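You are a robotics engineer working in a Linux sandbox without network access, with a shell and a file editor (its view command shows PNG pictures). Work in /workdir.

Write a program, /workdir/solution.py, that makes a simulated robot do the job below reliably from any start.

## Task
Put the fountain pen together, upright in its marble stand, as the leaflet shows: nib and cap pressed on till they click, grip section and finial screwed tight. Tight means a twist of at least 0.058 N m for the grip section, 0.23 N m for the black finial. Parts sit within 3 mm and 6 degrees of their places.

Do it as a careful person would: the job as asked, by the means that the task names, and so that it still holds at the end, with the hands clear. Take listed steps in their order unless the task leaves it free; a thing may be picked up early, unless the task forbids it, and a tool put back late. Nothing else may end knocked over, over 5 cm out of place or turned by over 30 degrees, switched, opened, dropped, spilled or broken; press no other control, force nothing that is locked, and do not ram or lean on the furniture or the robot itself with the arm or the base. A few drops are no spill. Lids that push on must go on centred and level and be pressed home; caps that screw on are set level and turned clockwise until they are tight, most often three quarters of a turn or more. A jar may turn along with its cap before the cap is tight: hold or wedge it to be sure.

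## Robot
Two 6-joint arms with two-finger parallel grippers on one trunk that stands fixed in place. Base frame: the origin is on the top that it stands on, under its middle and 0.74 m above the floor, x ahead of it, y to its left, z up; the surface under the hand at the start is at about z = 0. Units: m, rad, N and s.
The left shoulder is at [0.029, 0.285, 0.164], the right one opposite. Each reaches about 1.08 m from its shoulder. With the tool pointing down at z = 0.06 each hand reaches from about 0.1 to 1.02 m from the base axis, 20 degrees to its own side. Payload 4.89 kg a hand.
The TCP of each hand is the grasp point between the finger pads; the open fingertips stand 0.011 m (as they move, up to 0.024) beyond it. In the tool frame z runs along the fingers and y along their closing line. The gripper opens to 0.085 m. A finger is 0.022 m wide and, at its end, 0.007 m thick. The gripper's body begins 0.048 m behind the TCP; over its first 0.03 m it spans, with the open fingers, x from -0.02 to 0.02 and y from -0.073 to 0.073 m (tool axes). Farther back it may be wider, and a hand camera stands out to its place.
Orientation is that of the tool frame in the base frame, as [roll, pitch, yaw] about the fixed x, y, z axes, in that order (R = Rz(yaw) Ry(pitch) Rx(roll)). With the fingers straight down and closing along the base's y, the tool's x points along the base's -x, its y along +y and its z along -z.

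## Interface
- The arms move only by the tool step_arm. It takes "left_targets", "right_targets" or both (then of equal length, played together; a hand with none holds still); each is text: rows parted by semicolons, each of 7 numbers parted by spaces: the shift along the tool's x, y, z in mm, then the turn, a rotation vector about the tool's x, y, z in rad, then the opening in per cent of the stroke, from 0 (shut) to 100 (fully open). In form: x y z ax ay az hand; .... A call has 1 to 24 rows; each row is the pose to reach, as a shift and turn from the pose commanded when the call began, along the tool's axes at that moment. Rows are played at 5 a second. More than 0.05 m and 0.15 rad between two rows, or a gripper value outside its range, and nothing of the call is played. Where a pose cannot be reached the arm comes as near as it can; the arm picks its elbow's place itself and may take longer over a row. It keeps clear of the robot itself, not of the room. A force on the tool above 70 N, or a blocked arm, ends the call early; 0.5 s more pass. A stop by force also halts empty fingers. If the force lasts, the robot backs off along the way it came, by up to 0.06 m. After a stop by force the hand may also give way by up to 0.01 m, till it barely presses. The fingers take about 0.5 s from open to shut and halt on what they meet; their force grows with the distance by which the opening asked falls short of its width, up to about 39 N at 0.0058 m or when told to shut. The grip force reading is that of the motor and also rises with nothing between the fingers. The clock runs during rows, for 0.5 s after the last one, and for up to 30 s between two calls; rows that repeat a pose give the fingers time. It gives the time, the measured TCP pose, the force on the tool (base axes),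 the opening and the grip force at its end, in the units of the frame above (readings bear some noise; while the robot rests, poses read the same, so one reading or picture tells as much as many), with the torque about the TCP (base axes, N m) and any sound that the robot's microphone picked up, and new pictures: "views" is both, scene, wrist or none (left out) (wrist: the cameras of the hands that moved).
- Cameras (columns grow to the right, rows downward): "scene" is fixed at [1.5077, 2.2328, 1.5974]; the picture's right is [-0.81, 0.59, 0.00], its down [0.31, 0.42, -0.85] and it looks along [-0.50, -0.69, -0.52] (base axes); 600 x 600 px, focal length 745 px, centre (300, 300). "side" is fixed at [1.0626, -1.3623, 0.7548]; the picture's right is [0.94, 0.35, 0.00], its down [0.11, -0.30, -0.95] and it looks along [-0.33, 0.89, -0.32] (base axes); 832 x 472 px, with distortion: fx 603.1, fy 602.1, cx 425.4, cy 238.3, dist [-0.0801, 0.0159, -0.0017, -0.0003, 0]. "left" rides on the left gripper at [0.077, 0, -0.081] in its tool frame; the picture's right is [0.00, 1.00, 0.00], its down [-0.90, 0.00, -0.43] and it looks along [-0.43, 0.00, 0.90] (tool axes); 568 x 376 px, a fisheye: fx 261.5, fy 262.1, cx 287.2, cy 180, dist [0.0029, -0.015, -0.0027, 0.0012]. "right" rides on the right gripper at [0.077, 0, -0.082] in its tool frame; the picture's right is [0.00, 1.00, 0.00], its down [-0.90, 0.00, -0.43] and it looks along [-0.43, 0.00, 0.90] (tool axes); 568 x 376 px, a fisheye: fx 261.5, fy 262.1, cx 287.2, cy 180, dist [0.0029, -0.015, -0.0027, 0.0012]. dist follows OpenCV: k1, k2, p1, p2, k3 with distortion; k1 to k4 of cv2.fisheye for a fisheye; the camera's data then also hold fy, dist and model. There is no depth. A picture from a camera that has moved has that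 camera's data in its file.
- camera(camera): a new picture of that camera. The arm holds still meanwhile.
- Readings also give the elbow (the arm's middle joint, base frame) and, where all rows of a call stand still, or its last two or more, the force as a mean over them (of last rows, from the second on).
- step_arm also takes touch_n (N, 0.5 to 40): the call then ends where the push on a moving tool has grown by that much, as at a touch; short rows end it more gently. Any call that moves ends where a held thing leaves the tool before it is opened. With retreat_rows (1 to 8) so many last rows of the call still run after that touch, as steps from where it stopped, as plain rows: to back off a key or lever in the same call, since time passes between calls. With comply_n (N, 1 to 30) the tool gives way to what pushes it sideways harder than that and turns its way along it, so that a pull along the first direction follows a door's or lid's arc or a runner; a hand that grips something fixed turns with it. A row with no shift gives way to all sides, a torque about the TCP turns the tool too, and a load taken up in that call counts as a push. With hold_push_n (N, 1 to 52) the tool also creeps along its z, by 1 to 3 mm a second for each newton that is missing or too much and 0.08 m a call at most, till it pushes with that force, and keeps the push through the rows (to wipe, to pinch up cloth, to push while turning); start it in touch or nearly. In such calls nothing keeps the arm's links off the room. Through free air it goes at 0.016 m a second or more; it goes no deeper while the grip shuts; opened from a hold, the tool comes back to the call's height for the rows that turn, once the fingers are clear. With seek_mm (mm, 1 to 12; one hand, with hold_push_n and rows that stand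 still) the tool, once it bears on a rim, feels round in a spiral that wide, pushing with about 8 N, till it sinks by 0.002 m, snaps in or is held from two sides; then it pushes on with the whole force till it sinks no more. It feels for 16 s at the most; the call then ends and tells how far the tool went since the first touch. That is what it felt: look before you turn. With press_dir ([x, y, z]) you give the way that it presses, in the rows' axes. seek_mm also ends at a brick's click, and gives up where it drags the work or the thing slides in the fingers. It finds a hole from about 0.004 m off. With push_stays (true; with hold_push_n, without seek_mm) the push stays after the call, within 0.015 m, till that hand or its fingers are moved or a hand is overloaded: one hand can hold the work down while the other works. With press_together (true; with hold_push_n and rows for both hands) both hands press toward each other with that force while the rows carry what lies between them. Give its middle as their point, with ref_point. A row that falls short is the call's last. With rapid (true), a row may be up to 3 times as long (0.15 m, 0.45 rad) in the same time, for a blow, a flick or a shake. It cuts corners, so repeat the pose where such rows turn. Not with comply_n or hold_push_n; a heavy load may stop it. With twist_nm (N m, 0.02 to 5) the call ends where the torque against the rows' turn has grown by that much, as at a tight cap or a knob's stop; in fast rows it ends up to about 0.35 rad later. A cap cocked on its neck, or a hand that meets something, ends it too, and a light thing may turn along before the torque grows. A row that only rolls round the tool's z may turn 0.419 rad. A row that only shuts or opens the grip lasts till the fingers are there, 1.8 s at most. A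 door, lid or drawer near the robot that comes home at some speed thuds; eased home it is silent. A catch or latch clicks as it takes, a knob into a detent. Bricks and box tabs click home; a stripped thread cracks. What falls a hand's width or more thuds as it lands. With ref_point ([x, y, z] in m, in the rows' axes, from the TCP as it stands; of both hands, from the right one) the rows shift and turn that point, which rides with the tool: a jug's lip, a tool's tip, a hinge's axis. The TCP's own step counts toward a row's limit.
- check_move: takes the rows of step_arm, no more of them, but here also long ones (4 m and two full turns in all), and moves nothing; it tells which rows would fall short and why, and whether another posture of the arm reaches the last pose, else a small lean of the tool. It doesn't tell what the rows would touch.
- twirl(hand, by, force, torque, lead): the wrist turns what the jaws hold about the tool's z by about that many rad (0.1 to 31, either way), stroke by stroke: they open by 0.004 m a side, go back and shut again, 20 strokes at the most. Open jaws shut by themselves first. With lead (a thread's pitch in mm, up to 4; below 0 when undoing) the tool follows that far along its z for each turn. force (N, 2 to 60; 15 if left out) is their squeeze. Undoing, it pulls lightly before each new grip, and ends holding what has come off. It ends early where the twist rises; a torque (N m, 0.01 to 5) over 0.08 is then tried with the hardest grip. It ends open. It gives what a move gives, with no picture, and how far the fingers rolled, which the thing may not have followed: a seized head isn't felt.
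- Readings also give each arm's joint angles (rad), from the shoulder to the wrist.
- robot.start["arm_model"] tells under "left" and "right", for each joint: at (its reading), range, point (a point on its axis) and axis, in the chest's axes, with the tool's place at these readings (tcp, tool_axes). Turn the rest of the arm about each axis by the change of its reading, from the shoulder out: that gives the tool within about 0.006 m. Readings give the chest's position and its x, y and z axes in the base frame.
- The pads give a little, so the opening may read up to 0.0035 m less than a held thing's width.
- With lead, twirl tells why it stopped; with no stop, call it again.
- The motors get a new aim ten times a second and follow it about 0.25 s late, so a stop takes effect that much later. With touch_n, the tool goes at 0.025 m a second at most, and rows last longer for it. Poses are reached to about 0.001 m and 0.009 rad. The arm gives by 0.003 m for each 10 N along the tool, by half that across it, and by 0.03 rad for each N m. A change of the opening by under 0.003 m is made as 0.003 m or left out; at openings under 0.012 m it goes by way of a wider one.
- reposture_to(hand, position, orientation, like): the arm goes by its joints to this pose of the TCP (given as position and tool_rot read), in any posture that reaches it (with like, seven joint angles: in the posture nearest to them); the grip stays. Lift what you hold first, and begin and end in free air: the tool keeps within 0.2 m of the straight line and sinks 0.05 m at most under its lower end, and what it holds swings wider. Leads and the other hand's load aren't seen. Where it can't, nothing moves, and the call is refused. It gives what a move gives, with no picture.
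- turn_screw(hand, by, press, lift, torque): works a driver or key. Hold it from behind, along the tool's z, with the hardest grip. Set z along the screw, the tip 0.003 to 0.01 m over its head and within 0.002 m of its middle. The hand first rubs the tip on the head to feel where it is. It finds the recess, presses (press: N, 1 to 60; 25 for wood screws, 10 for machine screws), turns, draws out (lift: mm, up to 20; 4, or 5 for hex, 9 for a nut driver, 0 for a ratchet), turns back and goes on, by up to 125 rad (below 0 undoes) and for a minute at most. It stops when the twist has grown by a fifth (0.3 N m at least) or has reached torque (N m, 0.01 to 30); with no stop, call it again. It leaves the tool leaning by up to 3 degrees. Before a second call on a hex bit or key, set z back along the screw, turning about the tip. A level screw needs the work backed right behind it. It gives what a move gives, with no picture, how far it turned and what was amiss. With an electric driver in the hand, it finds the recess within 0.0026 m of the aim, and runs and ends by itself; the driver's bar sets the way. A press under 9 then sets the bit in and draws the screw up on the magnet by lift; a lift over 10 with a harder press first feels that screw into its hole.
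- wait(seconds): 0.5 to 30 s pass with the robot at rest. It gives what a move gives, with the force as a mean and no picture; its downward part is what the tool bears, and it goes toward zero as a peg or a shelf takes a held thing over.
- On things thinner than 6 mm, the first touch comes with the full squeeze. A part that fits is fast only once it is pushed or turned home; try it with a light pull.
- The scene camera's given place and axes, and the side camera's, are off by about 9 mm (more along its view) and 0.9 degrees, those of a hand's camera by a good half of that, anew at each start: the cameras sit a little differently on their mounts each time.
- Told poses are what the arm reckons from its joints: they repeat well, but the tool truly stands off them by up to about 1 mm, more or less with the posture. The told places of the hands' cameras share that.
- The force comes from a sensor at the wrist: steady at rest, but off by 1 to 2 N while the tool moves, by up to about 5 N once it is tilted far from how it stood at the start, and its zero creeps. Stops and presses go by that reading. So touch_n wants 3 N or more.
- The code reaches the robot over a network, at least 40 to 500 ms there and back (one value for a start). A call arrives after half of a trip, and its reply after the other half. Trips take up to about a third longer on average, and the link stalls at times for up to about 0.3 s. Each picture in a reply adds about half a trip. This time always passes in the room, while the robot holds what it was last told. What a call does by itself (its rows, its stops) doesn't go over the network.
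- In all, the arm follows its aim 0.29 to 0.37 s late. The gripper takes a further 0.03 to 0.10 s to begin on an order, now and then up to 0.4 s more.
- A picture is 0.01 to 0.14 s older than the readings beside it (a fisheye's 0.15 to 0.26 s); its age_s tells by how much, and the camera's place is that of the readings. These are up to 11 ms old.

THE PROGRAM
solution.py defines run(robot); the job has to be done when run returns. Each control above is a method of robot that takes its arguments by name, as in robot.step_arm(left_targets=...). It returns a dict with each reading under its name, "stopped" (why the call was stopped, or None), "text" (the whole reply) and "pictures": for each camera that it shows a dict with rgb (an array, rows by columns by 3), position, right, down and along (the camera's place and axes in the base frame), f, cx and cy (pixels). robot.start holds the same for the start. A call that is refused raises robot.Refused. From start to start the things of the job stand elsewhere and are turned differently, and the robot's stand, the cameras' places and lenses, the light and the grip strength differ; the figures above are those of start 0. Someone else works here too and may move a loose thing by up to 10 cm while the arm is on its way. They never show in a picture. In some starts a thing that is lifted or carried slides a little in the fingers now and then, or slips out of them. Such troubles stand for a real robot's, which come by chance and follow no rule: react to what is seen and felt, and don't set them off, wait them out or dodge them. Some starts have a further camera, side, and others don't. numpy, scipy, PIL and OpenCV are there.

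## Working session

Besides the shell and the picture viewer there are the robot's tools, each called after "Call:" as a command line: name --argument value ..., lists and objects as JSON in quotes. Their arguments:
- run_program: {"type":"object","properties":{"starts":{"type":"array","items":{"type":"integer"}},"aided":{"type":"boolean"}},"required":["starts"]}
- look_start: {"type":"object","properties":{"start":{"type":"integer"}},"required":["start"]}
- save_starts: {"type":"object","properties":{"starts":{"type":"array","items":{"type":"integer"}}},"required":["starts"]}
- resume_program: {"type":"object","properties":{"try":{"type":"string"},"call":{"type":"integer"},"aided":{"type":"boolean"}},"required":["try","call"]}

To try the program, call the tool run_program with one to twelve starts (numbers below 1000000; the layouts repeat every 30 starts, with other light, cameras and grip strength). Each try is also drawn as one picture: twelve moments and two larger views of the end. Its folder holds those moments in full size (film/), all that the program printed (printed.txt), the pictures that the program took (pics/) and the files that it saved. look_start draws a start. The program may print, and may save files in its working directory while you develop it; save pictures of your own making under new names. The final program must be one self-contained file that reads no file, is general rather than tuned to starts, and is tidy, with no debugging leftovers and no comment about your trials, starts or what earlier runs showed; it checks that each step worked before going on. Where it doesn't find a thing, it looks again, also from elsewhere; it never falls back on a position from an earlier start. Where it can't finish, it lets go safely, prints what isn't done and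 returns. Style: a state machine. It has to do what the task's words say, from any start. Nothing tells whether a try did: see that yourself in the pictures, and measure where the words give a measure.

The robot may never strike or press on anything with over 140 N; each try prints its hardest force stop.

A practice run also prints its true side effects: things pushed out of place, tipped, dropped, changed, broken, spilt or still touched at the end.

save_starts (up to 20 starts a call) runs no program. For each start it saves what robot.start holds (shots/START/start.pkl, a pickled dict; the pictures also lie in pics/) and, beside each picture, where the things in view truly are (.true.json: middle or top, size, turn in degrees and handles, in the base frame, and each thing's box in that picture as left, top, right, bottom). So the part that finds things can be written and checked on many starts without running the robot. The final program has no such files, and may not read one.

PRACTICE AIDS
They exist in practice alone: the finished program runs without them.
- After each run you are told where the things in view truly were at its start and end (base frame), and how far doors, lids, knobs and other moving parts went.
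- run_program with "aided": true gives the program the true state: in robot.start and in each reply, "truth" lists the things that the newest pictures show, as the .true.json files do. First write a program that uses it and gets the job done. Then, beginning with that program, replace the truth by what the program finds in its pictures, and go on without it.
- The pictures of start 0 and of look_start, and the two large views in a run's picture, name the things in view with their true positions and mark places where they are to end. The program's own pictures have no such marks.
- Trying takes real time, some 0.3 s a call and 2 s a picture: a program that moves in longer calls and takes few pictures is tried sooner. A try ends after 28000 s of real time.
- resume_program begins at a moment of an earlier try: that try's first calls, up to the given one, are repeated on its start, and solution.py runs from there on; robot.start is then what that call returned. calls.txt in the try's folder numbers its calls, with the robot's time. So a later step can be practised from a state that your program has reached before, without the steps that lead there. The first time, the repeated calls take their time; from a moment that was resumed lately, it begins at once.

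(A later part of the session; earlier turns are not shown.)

```bash
cd /workdir && cat src/s30_view.py src/s40_arm.py src/s50_rig.py
```

```text
# ---------------------------------------------------------------------------
# Pictures of the hand cameras, and fitting shapes to their edges
# ---------------------------------------------------------------------------

FAR = 9.0


def likeness(image):
    """For each material, how much each pixel of a balanced picture looks like it."""
    r, g, b = cv2.GaussianBlur(image, (0, 0), 0.7).transpose(2, 0, 1) + 0.05
    light = (r + g + b) / 3
    maps = np.zeros((len(COLOURS), *light.shape), np.float32)
    maps[MAT] = ramp(np.abs(np.log(r / b)), 0.3, 0.15) * ramp(light, 0.45, 0.65) * ramp(light, 1.35, 1.15)
    streak = cv2.morphologyEx(np.minimum(b / g, 1), cv2.MORPH_BLACKHAT, np.ones((9, 9)))
    maps[GOLD] = np.maximum(ramp(b / g, 0.58, 0.38), ramp(streak, 0.12, 0.3)) * ramp(r / g, 0.85, 1.0)
    maps[WOOD] = ramp(r / b, 1.3, 1.7)
    maps[TEAL] = ramp(r / g, 0.78, 0.55) * ramp(b / g, 1.3, 1.1)
    maps[BLACK] = ramp(np.maximum(np.maximum(r, g), b), 0.68, 0.42) * (1 - maps[TEAL])
    maps[BLUE] = ramp(b / g, 1.2, 1.5)
    maps[WHITE] = ramp(light, 1.15, 1.35) * ramp(b / r, 0.55, 0.7)
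    return maps


class View:
    """One picture, with its lens, the camera's pose and how the hands stood."""

    def __init__(self, picture, hand, tools, widths):
        self.hand, self.tools, self.widths = hand, tools, widths
        self.rgb = np.asarray(picture["rgb"], np.float32)
        self.focal = np.array([picture["f"], picture.get("fy", picture["f"])])
        self.centre = np.array([picture["cx"], picture["cy"]])
        self.dist = np.asarray(picture["dist"], float)
        self.T = pose(picture["position"], axes(picture["along"], picture["right"]))
        self.image = self.maps = self.broad = None
        self.size = np.array(self.rgb.shape[1::-1])

    def bend(self, theta):
        s = theta * theta
        k = self.dist
        return theta * (1 + s * (k[0] + s * (k[1] + s * (k[2] + s * k[3]))))

    def pixel(self, local):
        r = np.hypot(local[..., 0], local[..., 1]) + 1e-12
        return self.centre + self.focal * local[..., :2] * (self.bend(np.arctan2(r, local[..., 2])) / r)[..., None]

    def project(self, points):
        return self.pixel(apply(inv(self.T), points))

    def rays(self, pixels):
        xy = (pixels - self.centre) / self.focal
        r = np.hypot(xy[..., 0], xy[..., 1]) + 1e-12
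        table = np.linspace(0, 1.4, 400)
        theta = np.interp(r, self.bend(table), table)
        local = np.concatenate([xy * (np.sin(theta) / r)[..., None], np.cos(theta)[..., None]], -1)
        return local @ self.T[:3, :3].T

    def shows(self, pixels, border=4):
        """Which pixels lie inside the picture and its image circle."""
        inside = ((pixels > border) & (pixels < self.size - 1 - border)).all(-1)
        return inside & (np.linalg.norm(pixels - self.centre, axis=-1) < 0.49 * self.size[0] - border)

    def balance(self, points, grey=None):
        """Scale the colours so that the mat, on which most of some points lie, reads (1, 1, 1).

        grey is the mat's colour in this camera's last picture; the new one is given back."""
        pixels = self.project(points)
        column, row = pixels[self.shows(pixels)].astype(int).T
        rgb = cv2.blur(self.rgb, (3, 3))[row, column] + 1
        rgb = rgb[rgb[:, 1] > 45]
        chroma = np.log(rgb / rgb[:, 1:2])
        if grey is None:
            blueness = chroma[:, 2] - chroma[:, 0]
            like = blueness > np.percentile(blueness, 85) - 0.1 if len(rgb) else blueness > 0
        else:
            like = np.abs(chroma - np.log(grey / grey[1])).max(1) < 0.07
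        if like.sum() > 40:
            grey = np.exp(np.median(chroma[like], axis=0)) * np.percentile(rgb[like, 1], 60)
        self.develop(np.full(3, 128.0) if grey is None else grey)
        return grey

    def develop(self, grey):
        self.image = (self.rgb / grey).astype(np.float32)
        self.maps = likeness(self.image)
        reach = 0.02 * self.focal[0] / max(self.T[2, 3], 0.1) / 4
        self.broad = np.array([cv2.GaussianBlur(cv2.resize(m, tuple(self.size // 4 + 1), interpolation=cv2.INTER_AREA),
                                                (0, 0), reach) for m in self.maps])

    def hands(self):
        return [(hand_shape(self.widths[hand]), self.tools[hand]) for hand in HANDS]

    def clear_depth(self, bodies):
        """For each pixel, how far the view is clear of some bodies; not at all, outside the picture."""
        coarse = np.dstack(np.meshgrid(np.arange(1.5, self.size[0], 4), np.arange(1.5, self.size[1], 4)))
        depth = trace(bodies, self.T[:3, 3], self.rays(coarse).reshape(-1, 3))[0].reshape(coarse.shape[:2])
        depth = np.where(self.shows(coarse), np.minimum(depth, FAR), 0)
        return cv2.erode(cv2.resize(depth, tuple(self.size), interpolation=cv2.INTER_NEAREST), np.ones((3, 3)))

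    def sample(self, pixels):
        pixels = pixels.astype(np.float32)
        return cv2.remap(self.image, pixels[..., 0], pixels[..., 1], cv2.INTER_LINEAR,
                         borderMode=cv2.BORDER_REPLICATE)


def expected_edges(view, bodies, count):
    """The edges that the first so many bodies should show among all of them."""
    eye = view.T[:3, 3]
    owner, local, world, tangent = [], [], [], []
    for index, (shape, T) in enumerate(bodies[:count]):
        gap = 2.5 * max(np.linalg.norm(apply(T, shape.middle) - eye), 0.04) / view.focal[0]
        points, tangents = shape.outline(apply(inv(T), eye), gap)
        owner.append(np.full(len(points), index))
        local.append(points)
        world.append(apply(T, points))
        tangent.append(tangents @ T[:3, :3].T)
    owner, local, world, tangent = (np.concatenate(a) for a in (owner, local, world, tangent))
    pixels = view.project(world)
    along = view.project(world + 1e-5 * tangent) - pixels
    normal = along[:, ::-1] * [1, -1] / (np.linalg.norm(along, axis=1, keepdims=True) + 1e-12)
    keep = view.shows(pixels)
    owner, local, world, pixels, normal = (a[keep] for a in (owner, local, world, pixels, normal))
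    probes = pixels + np.array([-1.6, -0.08, 0.08, 1.6])[:, None, None] * normal
    depth, material, _ = (a.reshape(4, -1) for a in trace(bodies, eye, view.rays(probes).reshape(-1, 3)))
    in_front = np.abs(np.minimum(depth[1], depth[2]) - np.linalg.norm(world - eye, axis=1)) < 2.5 * MM
    contrast = np.abs(COLOURS[material[1]] - COLOURS[material[2]]).max(1) > 0.3
    contrast |= (material[1:3] == VOID).any(0) & (material[1] != material[2])
    keep = in_front & contrast & (material != DIM).all(0) & (material[0] == material[1]) & (material[2] == material[3])
    flip = depth[1] > depth[2]
    normal = np.where(flip[:, None], -normal, normal)
    inner, outer = np.where(flip, material[[2, 1]], material[[1, 2]])
    return tuple(a[keep] for a in (owner, local, pixels, normal, inner, outer))


def seek_edges(view, pixels, normal, inner, outer, span):
    """How far along its normal each edge is really found, and how clearly (0: not at all)."""
    offsets = np.arange(-span - 2, span + 2.01, 0.5)
    across = pixels[:, None] + offsets[:, None] * normal[:, None]
    beside = 0.7 * (normal[:, ::-1] * [1, -1])[:, None]
    colours = (view.sample(across) + view.sample(across + beside) + view.sample(across - beside)) / 3
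    a = COLOURS[inner]
    b = np.where((outer == VOID)[:, None], colours[:, -4:].mean(1), COLOURS[outer])
    spread = 0.03 * np.eye(3) + 0.1 * (a[:, :, None] * a[:, None] + b[:, :, None] * b[:, None])
    weights = np.linalg.solve(spread, (a - b)[..., None])[..., 0]
    contrast = (weights * (a - b)).sum(1)
    level = ((colours - b[:, None]) * weights[:, None]).sum(2) / (contrast[:, None] + 1e-6)
    fall = (level[:, :-4] + level[:, 1:-3] - level[:, 3:-1] - level[:, 4:]) / 2
    offsets = offsets[2:-2]
    before, here, after = fall[:, :-2], fall[:, 1:-1], fall[:, 2:]
    merit = np.where((here >= before) & (here > after), here, 0) * np.exp(-0.5 * (offsets[1:-1] / (span + 1)) ** 2)
    rows, best = np.arange(len(pixels)), merit.argmax(1)
    before, here, after = before[rows, best], here[rows, best], after[rows, best]
    found = offsets[1:-1][best] + 0.25 * (before - after) / np.minimum(before - 2 * here + after, -1e-6)
    clear = (merit[rows, best] > 0.08) & (contrast > 1.0) & view.shows(pixels + found[:, None] * normal, 2)
    return np.where(clear, found, 0), np.where(clear, np.minimum(here / 0.3, 1), 0)


class Fit:
    """Fits parameters so that the edges of a model lie on those in some pictures.

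    model(x) gives for each view the camera's pose, the bodies to fit and those that are only
    in the way or behind.  x starts at zero; sigma is how far each entry is likely to be off.
    """

    def __init__(self, views, model, sigma, spans=(6, 4, 2.5, 2, 2)):
        self.views, self.model = views, model
        sigma = np.asarray(sigma, float)
        self.x = np.zeros(len(sigma))
        for span in spans:
            self.match(span)
            base = self.residuals(self.x)
            J = np.column_stack([(self.residuals(self.x + 1e-3 * s * e) - base) / 1e-3
                                 for s, e in zip(sigma, np.eye(len(sigma)))])
            step, error = np.zeros(len(sigma)), base
            for scale in np.geomspace(span, 0.2 * span, 6):
                w = self.weight / (1 + (error / scale) ** 2) ** 2
                H = J.T @ (w[:, None] * J) + np.eye(len(sigma))
                step = -np.linalg.solve(H, J.T @ (w * base) + self.x / sigma)
                error = base + J @ step
            self.x = self.x + step * sigma
        self.error = error
        self.spread = np.sqrt(np.diag(np.linalg.inv(H))) * sigma
        self.agrees = np.exp(-(error / 0.9) ** 2) * (self.weight > 0)

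    def match(self, span):
        self.edges, weight = [], []
        for view, (camera, fitted, rest) in zip(self.views, self.model(self.x)):
            kept, view.T = view.T, camera
            owner, local, pixels, normal, inner, outer = expected_edges(view, fitted + rest, len(fitted))
            found = clear = np.zeros(0)
            if len(owner):
                found, clear = seek_edges(view, pixels, normal, inner, outer, span)
            view.T = kept
            self.edges.append((owner, local, pixels + found[:, None] * normal, normal))
            weight.append(clear * np.where(outer == VOID, 0.5, 1.0))
        self.weight = np.concatenate(weight)
        self.owner = np.concatenate([edges[0] for edges in self.edges])
        self.seen_by = np.concatenate([np.full(len(e[0]), i) for i, e in enumerate(self.edges)])

    def residuals(self, x):
        out = []
        for view, (camera, fitted, _), (owner, local, target, normal) in zip(self.views, self.model(x), self.edges):
            T = (inv(camera) @ np.array([T for _, T in fitted]))[owner]
            pixels = view.pixel((T[:, :3, :3] @ local[..., None])[..., 0] + T[:, :3, 3])
            out.append(((pixels - target) * normal).sum(1))
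        return np.concatenate(out)

    def support(self, body=None, view=None):
        """The share of the expected edges that were found in place, and their number."""
        chosen = np.ones(len(self.owner), bool)
        if body is not None:
            chosen &= self.owner == body
        if view is not None:
            chosen &= self.seen_by == view
        found = self.agrees[chosen].sum()
        return found / max(chosen.sum(), 1), found


# ---------------------------------------------------------------------------
# The arms: joints, and room to move in
# ---------------------------------------------------------------------------

class Arm:
    """Joint model of an arm in its usual posture: elbow up, wrist not flipped."""

    UPPER, FORE, SHOULDER, ASIDE, WRIST, TOOL = 0.425, 0.392, 0.138, 0.134, 0.1, 0.242

    def __init__(self, start, hand):
        model = start["arm_model"][hand]
        self.mirror = np.array([1.0, -SIDE[hand], 1.0])
        self.base = (np.array(model["point"][0]) + start["chest position"]) * self.mirror
        self.low, self.high = np.delete(np.array(model["range"]), 2, axis=0).T + [[0.06], [-0.06]]
        self.low[2], self.low[4], self.high[4] = 0.3, 0.3, np.pi - 0.3

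    def forward(self, q):
        """The tool's pose, and the line through the middles of the links."""
        out, side = heading(np.degrees(q[0])), heading(np.degrees(q[0]) + 90)
        elbow = self.base + self.UPPER * (np.sin(q[1]) * out + np.cos(q[1]) * EZ)
        wrist = elbow + self.FORE * (np.sin(q[1] + q[2]) * out + np.cos(q[1] + q[2]) * EZ)
        dip = q[1] + q[2] - q[3]
        link = np.cos(dip) * out - np.sin(dip) * EZ
        centre = wrist + self.ASIDE * side + self.WRIST * link
        z = np.cos(q[4]) * side - np.sin(q[4]) * (np.sin(dip) * out + np.cos(dip) * EZ)
        x = -np.cos(q[5]) * link - np.sin(q[5]) * np.cross(z, link)
        chain = np.array([self.base + self.SHOULDER * side, elbow + self.SHOULDER * side, elbow, wrist,
                          wrist + self.ASIDE * side, wrist + self.ASIDE * side - 0.02 * link, centre,
                          centre - 0.02 * z, centre + 0.13 * z])
        return pose((centre + self.TOOL * z) * self.mirror, axes(z * self.mirror, x * self.mirror)), chain * self.mirror

    def joints(self, T, strict=True):
        """Joint angles for a pose of the tool, or None; strictly, only inside their ranges."""
        x, z = T[:3, 0] * self.mirror, T[:3, 2] * self.mirror
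        centre = T[:3, 3] * self.mirror - self.TOOL * z - self.base
        radius = np.hypot(*centre[:2])
        if radius < self.ASIDE + 0.05:
            return None
        pan = np.arctan2(centre[1], centre[0]) - np.arcsin(self.ASIDE / radius)
        out, side = heading(np.degrees(pan)), heading(np.degrees(pan) + 90)
        dip = np.arctan2(-z @ out, -z[2])
        link = np.cos(dip) * out - np.sin(dip) * EZ
        wrist = centre - self.WRIST * link
        ahead, up = wrist @ out, wrist[2]
        cosine = (ahead ** 2 + up ** 2 - self.UPPER ** 2 - self.FORE ** 2) / (2 * self.UPPER * self.FORE)
        if abs(cosine) > 1:
            return None
        elbow = np.arccos(cosine)
        lift = np.arctan2(ahead, up) - np.arctan2(self.FORE * np.sin(elbow), self.UPPER + self.FORE * cosine)
        q = np.array([pan, lift, elbow, (lift + elbow - dip + 1.33) % (2 * np.pi) - 1.33,
                      np.arccos(np.clip(z @ side, -1, 1)), np.arctan2(-x @ np.cross(z, link), -x @ link)])
        return q if not strict or ((q > self.low) & (q < self.high)).all() else None


LINKS = [(0.054, 22), (0.064, 4), (0.046, 12), (0.048, 5), (0.048, 1), (0.046, 4), (0.046, 1), (0.046, 6)]
FOREARM = slice(28, 41)


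def link_balls(chain):
    """Balls (x, y, z, radius) that cover an arm down to its gripper."""
    return np.vstack([np.c_[a + np.outer(np.arange(n + 1) / n, b - a), np.full(n + 1, radius)]
                      for a, b, (radius, n) in zip(chain, chain[1:], LINKS)])


def finger_tip(width):
    """How far beyond the TCP the fingers end at an opening."""
    return -0.0327 + np.sqrt(0.05715 ** 2 - (width / 2 - 0.0064) ** 2)


def hand_balls(width):
    """Balls that cover a gripper at an opening, in the tool's frame; its pads are bare points."""
    w, tip = width / 2 / MM, finger_tip(width) / MM
    knuckle = np.array([w + 29, tip - 46])
    elbow = np.array([63 + 0.05 * w, -58 - 0.52 * w])
    finger = [(x, w + y, tip - z, 0) for x in (-11, -5.5, 0, 5.5, 11) for y in (0, 7.5) for z in (0, 5, 11, 18, 27, 37)]
    finger += [(x, w + 10, tip - z, 4.5) for x in (-4, 4) for z in (9, 16, 23, 30)]
    finger += [(x, w + y, tip - 45, 8) for x in (-12, 0, 12) for y in (10, 24)]
    finger += [(x, *(knuckle + t * (elbow - knuckle)), 8) for x in (-10, 10) for t in (0.25, 0.5, 0.75, 1)]
    finger += [(x, (w + 10) * (1 - t) + 14 * t, (tip - 45) * (1 - t) - 70 * t, 9) for x in (-12, 12) for t in (0.33, 0.66)]
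    finger += [(0, 22, -70, 24), (0, 45, -72, 16)]
    body = [(0, 0, -100, 40), (-48, 0, -92, 21), (-48, 0, -112, 21), (52, 0, -104, 10), (66, 0, -98, 10), (83, 0, -92, 22)]
    finger = np.array(finger)
    return np.vstack([finger, finger * [1, -1, 1, 1], body]) * MM


@functools.lru_cache(maxsize=64)
def hand_shape(width):
    """A gripper as the cameras see it: only the inner faces of its pads give edges."""
    w, tip = width / 2 / MM + 0.08, finger_tip(width) / MM
    finger = [(-10.3, 10.3, w, w + 1.3, tip - 37.5, tip, PAD), (-10.31, 10.31, w + 1.3, w + 7.5, tip - 37.5, tip + 0.01, DIM),
              (-9, 9, w + 6, w + 17, tip - 42, tip - 2, DIM), (-22, 22, w - 1, w + 39, tip - 55, tip - 39, DIM),
              (-20, 20, 0, 75, -90, tip - 50, DIM)]
    mirrored = [(x0, x1, -y0, -y1, *rest) for x0, x1, y0, y1, *rest in finger]
    return Shape(boxes=finger + mirrored + [(-42, 42, -42, 42, -290, -50, DIM), (-70, 100, -20, 20, -125, -95, DIM)])


def placed(T, balls):
    return np.c_[apply(T, balls[:, :3]), balls[:, 3]]


class Solids:
    """Boxes (pose, half sizes) and drums (pose, radius, half height), each with a margin to keep."""

    def __init__(self, boxes=(), drums=()):
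        self.boxes, self.drums = list(boxes), list(drums)
        items = self.boxes + [(T, (r, r, half), margin) for T, r, half, margin in drums]
        frames = np.array([inv(T) for T, _, _ in items])
        self.R, self.p = frames[:, :3, :3], frames[:, :3, 3:]
        self.half = np.array([half for _, half, _ in items])[..., None]
        self.margin = np.array([margin for _, _, margin in items])[:, None]

    @classmethod
    def of(cls, bodies, boxes=()):
        """The solids that cover some (shape, pose) bodies, along with further boxes."""
        return cls([*boxes, *[(T @ pose(middle), half, 0.0) for shape, T in bodies for middle, half in shape.boxes()]],
                   [(T @ pose(z * EZ), r, half, 0.0) for shape, T in bodies for z, r, half in shape.drums()])

    def distances(self, points):
        """From each solid, less its margin, to each point."""
        d = np.abs(self.R @ points.T + self.p)
        drums = d[len(self.boxes):]
        drums[:, 0] = np.sqrt(drums[:, 0] ** 2 + drums[:, 1] ** 2)
        drums[:, 1] = -1.0
        d -= self.half
        return np.sqrt((np.maximum(d, 0) ** 2).sum(1)) + np.minimum(d.max(1), 0) - self.margin

    def room(self, balls):
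        return (self.distances(balls[:, :3]) - balls[:, 3]).min()

    def near(self, point, reach):
        close = self.distances(point[None])[:, 0] < reach
        return Solids(itertools.compress(self.boxes, close), list(itertools.compress(self.drums, close[len(self.boxes):])))


def room_between(a, b):
    """The least distance between two sets of balls."""
    square = (a[:, :3] ** 2).sum(1)[:, None] + (b[:, :3] ** 2).sum(1) - 2 * a[:, :3] @ b[:, :3].T
    return (np.sqrt(np.maximum(square, 0)) - a[:, 3:] - b[:, 3]).min()


# ---------------------------------------------------------------------------
# The robot: readings, rows and pictures
# ---------------------------------------------------------------------------

STROKE = 0.085
MOUNT = pose([0.077, 0, -0.081], axes([-0.4307, 0, 0.9025], EY))


class Trouble(Exception):
    """A step did not work."""


class Rig:
    def __init__(self, robot):
        self.robot = robot
        self.read = dict(robot.start)
        self.arms = {hand: Arm(robot.start, hand) for hand in HANDS}
        self.offset = {hand: np.zeros(3) for hand in HANDS}
        self.mount = {hand: MOUNT for hand in HANDS}
        self.grey = {hand: None for hand in HANDS}
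        self.opening = {hand: min(self.width(hand), STROKE) for hand in HANDS}
        self.heard = ""

    def call(self, name, **arguments):
        try:
            reply = getattr(self.robot, name)(**arguments)
        except self.robot.Refused as refusal:
            raise Trouble(f"{name} was refused: {refusal}") from None
        self.read.update(reply)
        self.heard += str(reply.get("heard") or "")
        return reply

    def tool(self, hand):
        R = Rotation.from_euler("xyz", self.read[hand + "_tool_rot"]).as_matrix()
        return pose(self.offset[hand] + self.read[hand + "_position"], R)

    def width(self, hand):
        return self.read[hand + "_grip_width"]

    def force(self, hand):
        return np.array(self.read[hand + "_contact_force"])

    def torque(self, hand):
        return np.array(self.read[hand + "_wrist_torque"])

    def rows(self, hand, steps, openings=None, **options):
        """Play rows, each a pose in the tool's present frame; the jaws stay as they are, or take an opening in each."""
        openings = openings or [self.opening[hand]] * len(steps)
        self.opening[hand] = openings[-1]
        text = ";".join("%.2f %.2f %.2f %.4f %.4f %.4f %.1f" % (*T[:3, 3] / MM, *rotvec(T), 100 * min(opening / STROKE, 1))
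                        for T, opening in zip(steps, openings))
        return self.call("step_arm", **{hand + "_targets": text}, **options)

    def play(self, hand, poses, **options):
        """Follow poses, one to a row, until a call is stopped; gives the last reply."""
        for first in range(0, len(poses), 22):
            here = inv(self.tool(hand))
            reply = self.rows(hand, [here @ T for T in poses[first:first + 22]], **options)
            if reply["stopped"]:
                break
        return reply

    def slide(self, hand, goal, step=0.012, **options):
        """Go straight to a pose, by rows of a given length."""
        here = self.tool(hand)
        way = inv(here) @ goal
        count = int(max(np.linalg.norm(way[:3, 3]) / step, np.linalg.norm(rotvec(way)) / 0.1)) + 1
        return self.play(hand, [blend(here, goal, (i + 1) / count) for i in range(count)], **options)

    def shift(self, hand, by, step=0.012, **options):
        """Move by a vector from the commanded pose, so that a settled aim is kept."""
        count = int(np.linalg.norm(by) / step) + 1
        for first in range(0, count, 24):
            way = self.tool(hand)[:3, :3].T @ by / count
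            reply = self.rows(hand, [pose(way * (i + 1)) for i in range(min(24, count - first))], **options)
            if reply["stopped"]:
                break
        return reply

    def settle(self, hand, goal, point, within=0.00025, tries=7):
        """Bring a point of the tool over where a goal has it.  Small steps only take along with a
        larger one, so the tool bobs up and down meanwhile."""
        for attempt in range(tries):
            self.slide(hand, shifted(goal, 0.002 * (attempt % 2) * EZ))
            miss = apply(self.tool(hand), point) - apply(goal, point)
            if np.linalg.norm(miss[:2]) < within + 0.00004 * attempt:
                break

    def jaws(self, hand, opening):
        return self.rows(hand, [pose()] * 2, [opening] * 2)

    def look(self, hand, mat_points):
        picture = self.call("camera", camera=hand)["pictures"][hand]
        view = View(picture, hand, {h: self.tool(h) for h in HANDS}, {h: self.width(h) for h in HANDS})
        view.T = view.tools[hand] @ self.mount[hand]
        self.grey[hand] = view.balance(mat_points, self.grey[hand])
        return view
```

```bash
cd /workdir && cat src/s60_plan.py src/s70_find.py src/s75_pen.py
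```

```text
# ---------------------------------------------------------------------------
# What is where, and ways for the arms among it
# ---------------------------------------------------------------------------

class Scene:
    """Where things are believed to be.

    loose: the poses of parts that lie about; pen: those of parts on the stand, in its frame;
    held: for a hand, its part and that part's pose in the tool; untouched: the parts that may still
    stand in their holders, even where the pictures leave that in doubt."""

    def __init__(self):
        self.board = self.stand = None
        self.loose, self.pen, self.held = {}, {}, {}
        self.untouched = {part for part in PARTS if part.holder is not None}

    def move_board(self, board):
        carried = board @ inv(self.board)
        self.board, self.stand = board, carried @ self.stand
        self.loose = {part: carried @ T for part, T in self.loose.items()}

    def pegs(self):
        return [(shape, self.board @ T) for shape, T in PEGS]

    def bodies(self, without=()):
        """The pegs, the stand and the parts that are not in a hand, as (shape, pose)."""
        parts = {**self.loose, **{part: self.stand @ T for part, T in self.pen.items()}}
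        return (self.pegs() + [(shape, self.stand @ T) for shape, T in STAND]
                + [(part.shape, T) for part, T in parts.items() if part not in without])

    def solids(self, without=(), blanket=0.0):
        """With a blanket, the mat counts as so much higher, for what may lie on it unseen."""
        doubtful = [(part.shape, self.board @ part.holder) for part in PARTS if part in self.untouched and part not in without]
        boxes = [(self.board @ T, half, margin) for T, half, margin in SURROUNDINGS + [(*MAT_BOX, blanket)]]
        return Solids.of(self.bodies(without) + doubtful, boxes)

    def on_axis(self, height, spin=0.0):
        return self.stand @ pose(height * EZ) @ turn(EZ, spin)


def arm_balls(arm, q, gripper):
    T, chain = arm.forward(q)
    return link_balls(chain), placed(T, gripper)


class Space:
    """The room that one arm has at an opening, with a load (part, pose in the tool) or without."""

    TRANSIT = 0.015

    def __init__(self, rig, hand, solids, width, load=None, other=None):
        self.arm, self.solids, self.other = rig.arms[hand], solids, other
        self.gripper = hand_balls(width)
        if load is not None:
            self.gripper = np.vstack([placed(load[1], load[0].balls), self.gripper])

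    def balls(self, T):
        return np.vstack(arm_balls(self.arm, self.arm.joints(T, strict=False), self.gripper))

    def room_at(self, q):
        links, gripper = arm_balls(self.arm, q, self.gripper)
        balls = np.vstack([links, gripper])
        room = min(self.solids.room(balls), room_between(gripper[-8:], links[FOREARM]))
        return room if self.other is None else min(room, room_between(balls, self.other) - 0.004)

    def room(self, *poses):
        """The least room at some poses; it is -1 where one is out of reach."""
        joints = [self.arm.joints(T) for T in poses]
        return -1.0 if any(q is None for q in joints) else min(self.room_at(q) for q in joints)

    def leg(self, a, b, pace=1.0):
        """Joint angles on a straight way, a row apart, slow at both ends."""
        poses = [self.arm.forward(a + t * (b - a))[0] for t in np.linspace(0, 1, 9)]
        steps = [inv(A) @ B for A, B in zip(poses, poses[1:])]
        rows = 8 * max(max(np.linalg.norm(S[:3, 3]) / 0.044, np.linalg.norm(rotvec(S)) / 0.135) for S in steps)
        speeds = np.array([0.25, 0.6] + [1.0] * int(max(rows * pace - 0.5, 0)) + [0.6, 0.25])
        return [a + t * (b - a) for t in np.cumsum(speeds) / speeds.sum()]

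    def route(self, start, goal):
        """Poses, a row apart, along a free way; None if none is found."""
        ends = [self.arm.joints(start, strict=False), self.arm.joints(goal)]
        if ends[0] is None or ends[1] is None or self.room_at(ends[1]) < 0:
            return None
        slack = [self.room_at(q) - 0.001 for q in ends]

        def clear(q):
            allowed = [room + 0.05 * np.abs(q - end).max() for room, end in zip(slack, ends)]
            return self.room_at(q) >= min(self.TRANSIT, *allowed)

        def free(corners):
            return all(clear(q) for a, b in zip(corners, corners[1:]) for q in self.leg(a, b, pace=2.5))

        def exits(T, q):
            """(rank, joint angles) at a pose, and at poses drawn up and back from it."""
            drawn = [self.arm.joints(shifted(backed(T, back), up * EZ)) for back, up in ((0, 0.05), (0, 0.11), (0.08, 0.05), (0.1, 0.17))]
            return [(rank, q) for rank, q in enumerate([q] + drawn) if q is not None]

        pairs = itertools.product(exits(start, ends[0]), exits(goal, ends[1]))
        detours = [(a[1], b[1]) for a, b in sorted(pairs, key=lambda pair: pair[0][0] + pair[1][0])]
        chance = np.random.default_rng(0)
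        for attempt in range(len(detours) + 150):
            first, last = detours[attempt % len(detours)]
            between = []
            if attempt >= len(detours):
                via = first + chance.uniform(0.2, 0.8) * (last - first) + chance.normal(0, 0.1 + attempt / 250, 6)
                between = [np.clip(via, self.arm.low, self.arm.high)]
            corners = [ends[0], first, *between, last, ends[1]]
            corners = [ends[0]] + [b for a, b in zip(corners, corners[1:]) if np.abs(b - a).max() > 1e-6]
            if all(clear(q) for q in between) and free(corners):
                way = [self.arm.forward(q)[0] for a, b in zip(corners, corners[1:]) for q in self.leg(a, b)]
                return way or [goal]
        return None


BLANKET = 0.018


class Mover:
    """Takes the hands from place to place."""

    PARKED = {hand: pose([0.32, 0.29 * SIDE[hand], 0.52]) @ aimed(0, 0) for hand in HANDS}

    def __init__(self, rig, scene):
        self.rig, self.scene = rig, scene

    def swept(self, hand, poses, width=None):
        """Balls that cover an arm and its load in some poses."""
        space = Space(self.rig, hand, None, self.rig.width(hand) if width is None else width, self.scene.held.get(hand))
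        return np.vstack([space.balls(T) for T in poses])

    def space(self, hand, width, without=(), other=None, load=None, blanket=0.0):
        """other: balls that cover the other arm; if none are given, it is taken to be parked."""
        if other is None:
            other = self.swept(OTHER[hand], [self.PARKED[OTHER[hand]]], STROKE)
        return Space(self.rig, hand, self.scene.solids(without, blanket), width, load, other)

    def try_go(self, hand, goal, opening=None):
        """Go to a pose, if there is a free way; the jaws go to an opening meanwhile."""
        rig = self.rig
        opening = rig.opening[hand] if opening is None else opening
        other = self.swept(OTHER[hand], [rig.tool(OTHER[hand])])
        space = self.space(hand, max(opening, rig.width(hand)), other=other, load=self.scene.held.get(hand), blanket=BLANKET)
        way = space.route(rig.tool(hand), goal)
        if way is None:
            return False
        rig.opening[hand] = opening
        stopped = rig.play(hand, way)["stopped"]
        if stopped:
            raise Trouble(f"the {hand} arm was stopped on its way: {stopped}")
        return True

    def go(self, hand, goal, opening=None):
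        """The same; the other arm makes way if it has to, and if it is idle."""
        other = OTHER[hand]
        return self.try_go(hand, goal, opening) or (self.rig.opening[other] > 0 and self.park(other) and self.try_go(hand, goal, opening))

    def park(self, hand):
        """Gives whether the hand has moved."""
        there = np.linalg.norm((self.rig.tool(hand) - self.PARKED[hand])[:3, 3]) < 0.02
        return not there and self.try_go(hand, self.PARKED[hand])


# ---------------------------------------------------------------------------
# Finding the board and the parts in pictures
# ---------------------------------------------------------------------------

VIEW_SIGMA = [0.0004] * 3 + [0.001] * 3
AROUND = np.array([EX, -EX, EY, -EY])


def mat_points(board):
    return apply(board, grid(np.arange(-0.15, 0.18, 0.01), np.arange(-0.35, 0.36, 0.01), [0.0]))


class Search:
    """Scores poses of a body by the colours in some pictures, leaving out what other bodies hide."""

    def __init__(self, views, hiding=()):
        self.views = views
        self.depths = [view.clear_depth(view.hands() + list(hiding)) for view in views]

    def pixels(self, index, points, alone=False):
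        """Rows and columns of some points in a picture, and which show there (alone: with no other body behind)."""
        view = self.views[index]
        column, row = np.moveaxis(np.clip(view.project(points) + 0.5, 0, view.size - 1).astype(int), -1, 0)
        needed = FAR if alone else np.linalg.norm(points - view.T[:3, 3], axis=-1)
        return row, column, self.depths[index][row, column] >= needed

    def best_views(self, part, T):
        """The indices of the three nearest pictures that show enough of a part."""
        points = apply(T, part.skin[::7])
        distances = [np.linalg.norm(view.T[:3, 3] - part.middle(T)) for view in self.views]
        return [index for index in np.argsort(distances) if self.pixels(index, points)[2].mean() > 0.4][:3]

    def colour(self, index, part, T):
        """How well a picture has a part's colours where it should show it."""
        view = self.views[index]
        points, materials = surface(part.shape, T, view.T[:3, 3])
        row, column, shows = self.pixels(index, apply(T, points))
        return view.maps[materials, row, column][shows].sum() / (shows.sum() + 1)

    def shares(self, poses, points, materials, surround=0.0):
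        """For each pose, how well some points look like their materials (more than their surroundings do)."""
        world = points @ poses[:, :3, :3].transpose(0, 2, 1) + poses[:, None, :3, 3]
        like, shown = [], []
        for index, view in enumerate(self.views):
            row, column, shows = self.pixels(index, world, alone=True)
            like.append(view.maps[materials, row, column] - surround * view.broad[materials, row // 4, column // 4])
            shown.append(shows)
        like, shown = np.array(like), np.array(shown)
        return (like * shown).sum((0, 2)) / (shown.sum((0, 2)) + 0.1) * np.minimum(shown.any(0).mean(1) + 0.4, 1)


def find_board(views):
    """The board's pose by its white block, gold socket and wooden pegs on the mat; None if it is not seen."""
    ring = np.array([[x, y, 0] for x in (-1, 0, 1) for y in (-1, 0, 1) if x or y])
    groups = [(ring * [0.03, 0.04, 0] + 0.022 * EZ, WHITE), (np.outer([0.034, 0.042, 0.05], EZ), GOLD),
              (ring * [0.065, 0.075, 0], MAT), (np.array([apply(T, shape.middle) for shape, T in PEGS]), WOOD)]
    search = Search(views)

    def best(xs, ys, yaws):
        poses = np.array([turn(EZ, yaw) for yaw in yaws])[None].repeat(len(xs) * len(ys), 0)
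        poses[:, :, :3, 3] = grid(xs, ys, [MAT_TOP])[:, None]
        poses = poses.reshape(-1, 4, 4)
        merit = np.prod([search.shares(poses, *group) + 0.05 for group in groups], axis=0)
        return poses[merit.argmax()], merit.max()

    x, y = best(np.arange(0.3, 0.8, 0.006), np.arange(-0.35, 0.35, 0.006), [0])[0][:2, 3]
    near = np.arange(-0.012, 0.0121, 0.002)
    board, merit = best(x + near, y + near, sorted(np.arange(-12, 12.1, 1.0), key=abs))
    return board if merit > 0.05 else None


def calibrate(rig, scene, views):
    """Fit the board's pose, how the cameras sit on the hands, and how far the hands stand off their told poses."""
    sigma = [0.01, 0.01, 0.02] + ([0.001, 0.001, 0.0004] + [0.005] * 3 + [0.01] * 3) * 2 + VIEW_SIGMA * len(views)

    def unpack(x):
        by_hand = dict(zip(HANDS, x[3:21].reshape(2, 9)))
        return (scene.board @ nudge([x[0], x[1], 0, 0, 0, x[2]]), {hand: by_hand[hand][:3] for hand in HANDS},
                {hand: rig.mount[hand] @ nudge(by_hand[hand][3:]) for hand in HANDS})

    def model(x):
        board, offset, mount = unpack(x)
        fixtures = [(shape, board @ T) for shape, T in PEGS + STAND]
        rest = [(SHEET, board)] + [(part.shape, board @ part.holder) for part in PARTS if part.holder is not None]
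        out = []
        for view, error in zip(views, x[21:].reshape(-1, 6)):
            tool = shifted(view.tools[view.hand], offset[view.hand]) @ nudge(error)
            out.append((tool @ mount[view.hand], [(hand_shape(view.widths[view.hand]), tool)] + fixtures, rest))
        return out

    fit = Fit(views, model, sigma, spans=(14, 12, 10, 8, 6, 4, 3, 2, 2))
    for view, (camera, fitted, _) in zip(views, model(fit.x)):
        view.T, view.tools[view.hand] = camera, fitted[0][1]
    scene.board, offset, rig.mount = unpack(fit.x)
    scene.stand = scene.board
    rig.offset = {hand: rig.offset[hand] + offset[hand] for hand in HANDS}
    return fit


def track_board(scene, views):
    """Follow the board where pictures show it a little elsewhere; gives False if they show that it is far off."""
    def model(x):
        carried = scene.board @ nudge([x[0], x[1], 0, 0, 0, x[2]]) @ inv(scene.board)
        bodies = [(shape, carried @ T) for shape, T in scene.bodies() + [(SHEET, scene.board)]]
        return [(view.T @ nudge(error), bodies[:len(PEGS)], bodies[len(PEGS):] + view.hands())
                for view, error in zip(views, x[3:].reshape(-1, 6))]

    fit = Fit(views, model, [0.004, 0.004, 0.01] + VIEW_SIGMA * len(views), spans=(10, 7, 5, 3, 2))
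    share, count = fit.support()
    if share > 0.45 and count > 60 and np.linalg.norm(fit.x[:3] * [1, 1, 0.2]) > 0.002:
        scene.move_board(scene.board @ nudge([fit.x[0], fit.x[1], 0, 0, 0, fit.x[2]]))
    return share > 0.3 or len(fit.owner) < 120


def surface(shape, T, eye):
    """Points on a shape as an eye sees it, and their materials."""
    eye = apply(inv(T), eye)
    line = np.linspace(-shape.reach, shape.reach, 60)
    rays = unit(shape.middle + grid(line, line, [0.0]) @ axes(shape.middle - eye, [0.3, 0.5, 0.8]).T - eye)
    depth, material = shape.cast(eye, rays)
    hit = np.flatnonzero(np.isfinite(depth))
    weight = np.bincount(material[hit])[material[hit]] ** -0.5
    chosen = np.random.default_rng(0).choice(hit, 64, p=weight / weight.sum())
    return eye + rays[chosen] * depth[chosen, None], material[chosen]


def ground(board, points):
    """The height of what lies under some points: the marble, the mat or the top."""
    local = apply(inv(board), points)[..., :2]
    on = [((local > shape.bounds[0, :2]) & (local < shape.bounds[1, :2])).all(-1) for shape in (MARBLE, SHEET)]
    return np.select(on, [MAT_TOP + MARBLE.bounds[1, 2], MAT_TOP], 0.0)


def sunk(part, T, board):
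    """How deep a part in some pose would reach into what lies under it."""
    points = apply(T, part.balls[:, :3])
    inset = [ground(board, points + by) for by in 3 * MM * AROUND]
    return (np.min(inset, axis=0) - points[:, 2]).max()


def guesses(part, search, board):
    """(merit, pose) for the ways in which a part may lie where the pictures show its colour."""
    found = []
    for rest in [*part.rests, *part.slants]:
        points, materials = surface(part.shape, rest, EZ)
        colour = np.bincount(materials).argmax()
        own = apply(rest, points[materials == colour])
        anchor = own[np.linalg.norm(own - own.mean(0), axis=1).argmin()]
        spots = []
        for view, depth in zip(search.views, search.depths):
            rays = view.rays(np.argwhere((view.maps[colour] > 0.6) & (depth >= FAR))[:, ::-1].astype(float))
            rays = rays[rays[:, 2] < -0.45]
            for level in (0.0, MAT_TOP, MAT_TOP + MARBLE.bounds[1, 2]):
                hits = view.T[:3, 3] + rays * ((level + anchor[2] - view.T[2, 3]) / rays[:, 2:])
                hits[:, 2] = level
                local = np.abs(apply(inv(board), hits)[:, :2] - [0.01, 0])
                borne = np.abs([ground(board, hits + by) - level for by in 0.012 * AROUND]).min(0) < MM
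                spots.append(hits[borne & (local < [0.2, 0.5]).all(1)])
        spots = np.vstack(spots)
        spots = spots[np.unique((spots[:, :2] // 0.0025) @ [1, 1000], return_index=True)[1]]
        if not len(spots):
            continue
        at_spots = np.tile(pose(anchor[2] * EZ), (len(spots), 1, 1))
        at_spots[:, :3, 3] += spots
        spots = spots[np.argsort(-search.shares(at_spots, MM * AROUND, colour, 1.0))[:300]]
        yaws = [0] if abs(rest[2, 2]) > 0.99 and not part.front else np.arange(0, 360, 10)
        poses = np.array([turn(EZ, yaw) @ shifted(rest, -anchor * [1, 1, 0]) for yaw in yaws])[None].repeat(len(spots), 0)
        poses[:, :, :3, 3] += spots[:, None]
        rough = search.shares(poses.reshape(-1, 4, 4), points[:16], materials[:16], 1.0).reshape(len(spots), -1)
        poses = poses[np.arange(len(spots))[:, None], np.argsort(-rough)[:, :3]].reshape(-1, 4, 4)
        found += zip(search.shares(poses, points, materials, 1.0), poses)
    return sorted(found, key=lambda guess: -guess[0])


def apart(part, A, B):
    return np.linalg.norm(part.middle(A) - part.middle(B))


def alike(part, A, B):
    """Whether two poses of a part are near enough to lead to the same fit."""
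    turned_alike = angle(A[:3, 2], B[:3, 2]) < 30 and not (part.front and angle(A[:3, 0], B[:3, 0]) > 50)
    return turned_alike and apart(part, A, B) < 0.007


def levelled(part, T):
    """A pose tipped about the part's middle into the nearest of its rests."""
    up, ups = T[2, :3], [rest[2, :3] for rest in part.rests]
    if not part.front:
        ups = [np.hypot(*u[:2]) * heading(azimuth_of(up)) + u[2] * EZ for u in ups]
    nearest = max(ups, key=lambda u: u @ up)
    axis = np.cross(nearest, up)
    return T @ about(part.shape.middle, [0, 0, 0, *axis / (np.linalg.norm(axis) + 1e-12) * np.radians(angle(nearest, up))])


def grounded(part, T, board):
    return shifted(T, sunk(part, T, board) * EZ)


def settled(part, T, board):
    """A fitted pose, put exactly into a rest if it is near enough to one."""
    rest = grounded(part, levelled(part, T), board)
    near = angle(rest[:3, 2], T[:3, 2]) < 5 and angle(rest[:3, 0], T[:3, 0]) < 18 and apart(part, rest, T) < 0.002
    return rest if near else T


def refine(part, T, views, others, level=False):
    """Fit a loose part's pose, or only slide it on the level; the last picture counts as exact."""
    middle = part.middle(T)
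    sigma = [0.003, 0.003, 1e-6, 1e-6, 1e-6, 0.1, 1e-6] if level else [0.003, 0.003, 0.001, 0.08, 0.08, 0.15, 0.3]
    sigma[6] = sigma[6] if part.front else 1e-6
    rests = [others + view.hands() for view in views]

    def placed_by(x):
        return about(middle, x[:6]) @ T @ pose(R=rot(x[6] * EZ))

    def model(x):
        body, errors = [(part.shape, placed_by(x))], np.append(x[7:], [0, 0, 0]).reshape(-1, 3)
        return [(shifted(view.T, error), body, rest) for view, error, rest in zip(views, errors, rests)]

    fit = Fit(views, model, sigma + [0.0004] * 3 * (len(views) - 1), spans=(5, 3.5, 2.5, 2, 2))
    return placed_by(fit.x), fit


def sightings(part, search, board, fixed):
    """(merit, pose) of the places where the pictures may show a loose part, among bodies known for sure."""
    starts, found, solids = [], [], Solids.of(fixed)
    for merit, T in guesses(part, search, board):
        if merit < 0.15 or len(starts) == 16:
            break
        near = [other for other in starts if apart(part, T, other) < 0.035]
        if len(near) < 6 and not any(alike(part, T, other) for other in near):
            starts.append(T)
    home = [] if part.holder is None else [board @ part.holder]
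    for index, start in enumerate(home + starts):
        views = search.best_views(part, start)
        if not views:
            continue
        T, fit = refine(part, start, [search.views[i] for i in views[::-1]], fixed + [(SHEET, board)], level=index < len(home))
        share, count = fit.support()
        colour = np.mean(sorted(search.colour(i, part, T) for i in views)[-2:])
        depth, room = sunk(part, T, board), solids.room(placed(T, part.balls))
        likely = 1.3 if index < len(home) else ramp(depth, -0.02, -0.004) * ramp(depth, 0.007, 0.003) * ramp(room, -0.005, -0.002)
        found.append((share * min(count / 25, 1) * (0.3 + 0.7 * colour) * likely, T))
    return sorted(found, key=lambda sighting: -sighting[0])


def locate(scene, views, parts):
    """For each of some loose parts that the pictures may show: (merit, pose).  No two get the same thing."""
    fixed = scene.bodies(without=parts)
    search = Search(views, [body for body in fixed if body[0] is not MARBLE])
    found = [(merit, part, T) for part in parts for merit, T in sightings(part, search, scene.board, fixed)]
    seen = {}
    for merit, part, T in sorted(found, key=lambda sighting: -sighting[0]):
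        taken = [Solids.of([(other.shape, place)]).distances(apply(T, part.skin)).min(0) < MM
                 for other, (_, place) in seen.items()]
        if part not in seen and all(inside.mean() < 0.15 for inside in taken):
            seen[part] = merit, settled(part, T, scene.board)
    return seen


class PenFit(Fit):
    """Fits the pen in its stand, and what a hand holds over it, to pictures taken at one moment.

    The given hand's told pose counts as exact, so stand, axis and hold are as that hand has to take
    them.  pen holds the parts' poses from the axis.  unsure is a part on the pen whose height,
    lean and turn are to be found out; guess is its pose, or the held part's, to start from."""

    def __init__(self, rig, scene, views, hand, unsure=None, guess=None):
        self.scene, self.tool, self.views = scene, rig.tool(hand), views
        self.load, self.first_hold = scene.held.get(hand, (None, None))
        self.first_pen = dict(scene.pen)
        if guess is not None and unsure is not None:
            self.first_pen[unsure] = guess
        elif guess is not None:
            self.first_hold = guess
        sigmas = [[0.0012] * 3 + [0.002, 0.002, 0.005], [0.0003] * 2 + [0.0001, 0.012, 0.012, 1e-6]]
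        sigmas.append([0.003, 0.0003, 0.003, 0.015, 0.06, 0.015] if self.load else [1e-6] * 6)
        for part in scene.pen:
            play = 0.0004 if part in (CARTRIDGE, BAND, CLIP) else 0.0001
            sigmas.append([0.001, 0.001, 0.004, 0.04, 0.04, 0.3 if part.front else 1e-6] if part is unsure
                          else [play, play, 0.0002, 1e-6, 1e-6, 0.05 if part.front else 1e-6])
        sigmas += [[0.0003] * 3 + [0.002] * 3 if view.hand == hand else [0.0012] * 3 + [0.003] * 3 for view in views]
        self.rest = [(SHEET, scene.board)] + scene.pegs() + [(part.shape, T) for part, T in scene.loose.items()]
        super().__init__(views, self.arrange, np.ravel(sigmas), spans=(10, 7, 5, 3.5, 2.5, 2, 2))
        self.arrange(self.x)

    def arrange(self, x):
        x = x.reshape(-1, 6)
        self.stand = self.scene.stand @ nudge(x[0])
        self.axis = self.stand @ about(SOCKET.middle, x[1])
        self.pen = {part: T @ nudge(six) for (part, T), six in zip(self.first_pen.items(), x[3:])}
        fitted = [(part.shape, self.axis @ T) for part, T in self.pen.items()]
        if self.load:
            self.hold = about(apply(self.first_hold, self.load.zone.mean() * EZ), x[2]) @ self.first_hold
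            fitted.append((self.load.shape, self.tool @ self.hold))
        fitted += [(shape, self.stand @ T) for shape, T in STAND]
        return [(view.T @ nudge(six), fitted, self.rest + view.hands()) for view, six in zip(self.views, x[3 + len(self.pen):])]

    def level_stand(self):
        """The stand's pose, kept flat on the mat."""
        return self.scene.stand @ nudge(self.x[:6] * [1, 1, 0, 0, 0, 1])

    def support_of(self, part):
        return self.support([*self.pen, self.load].index(part))
```

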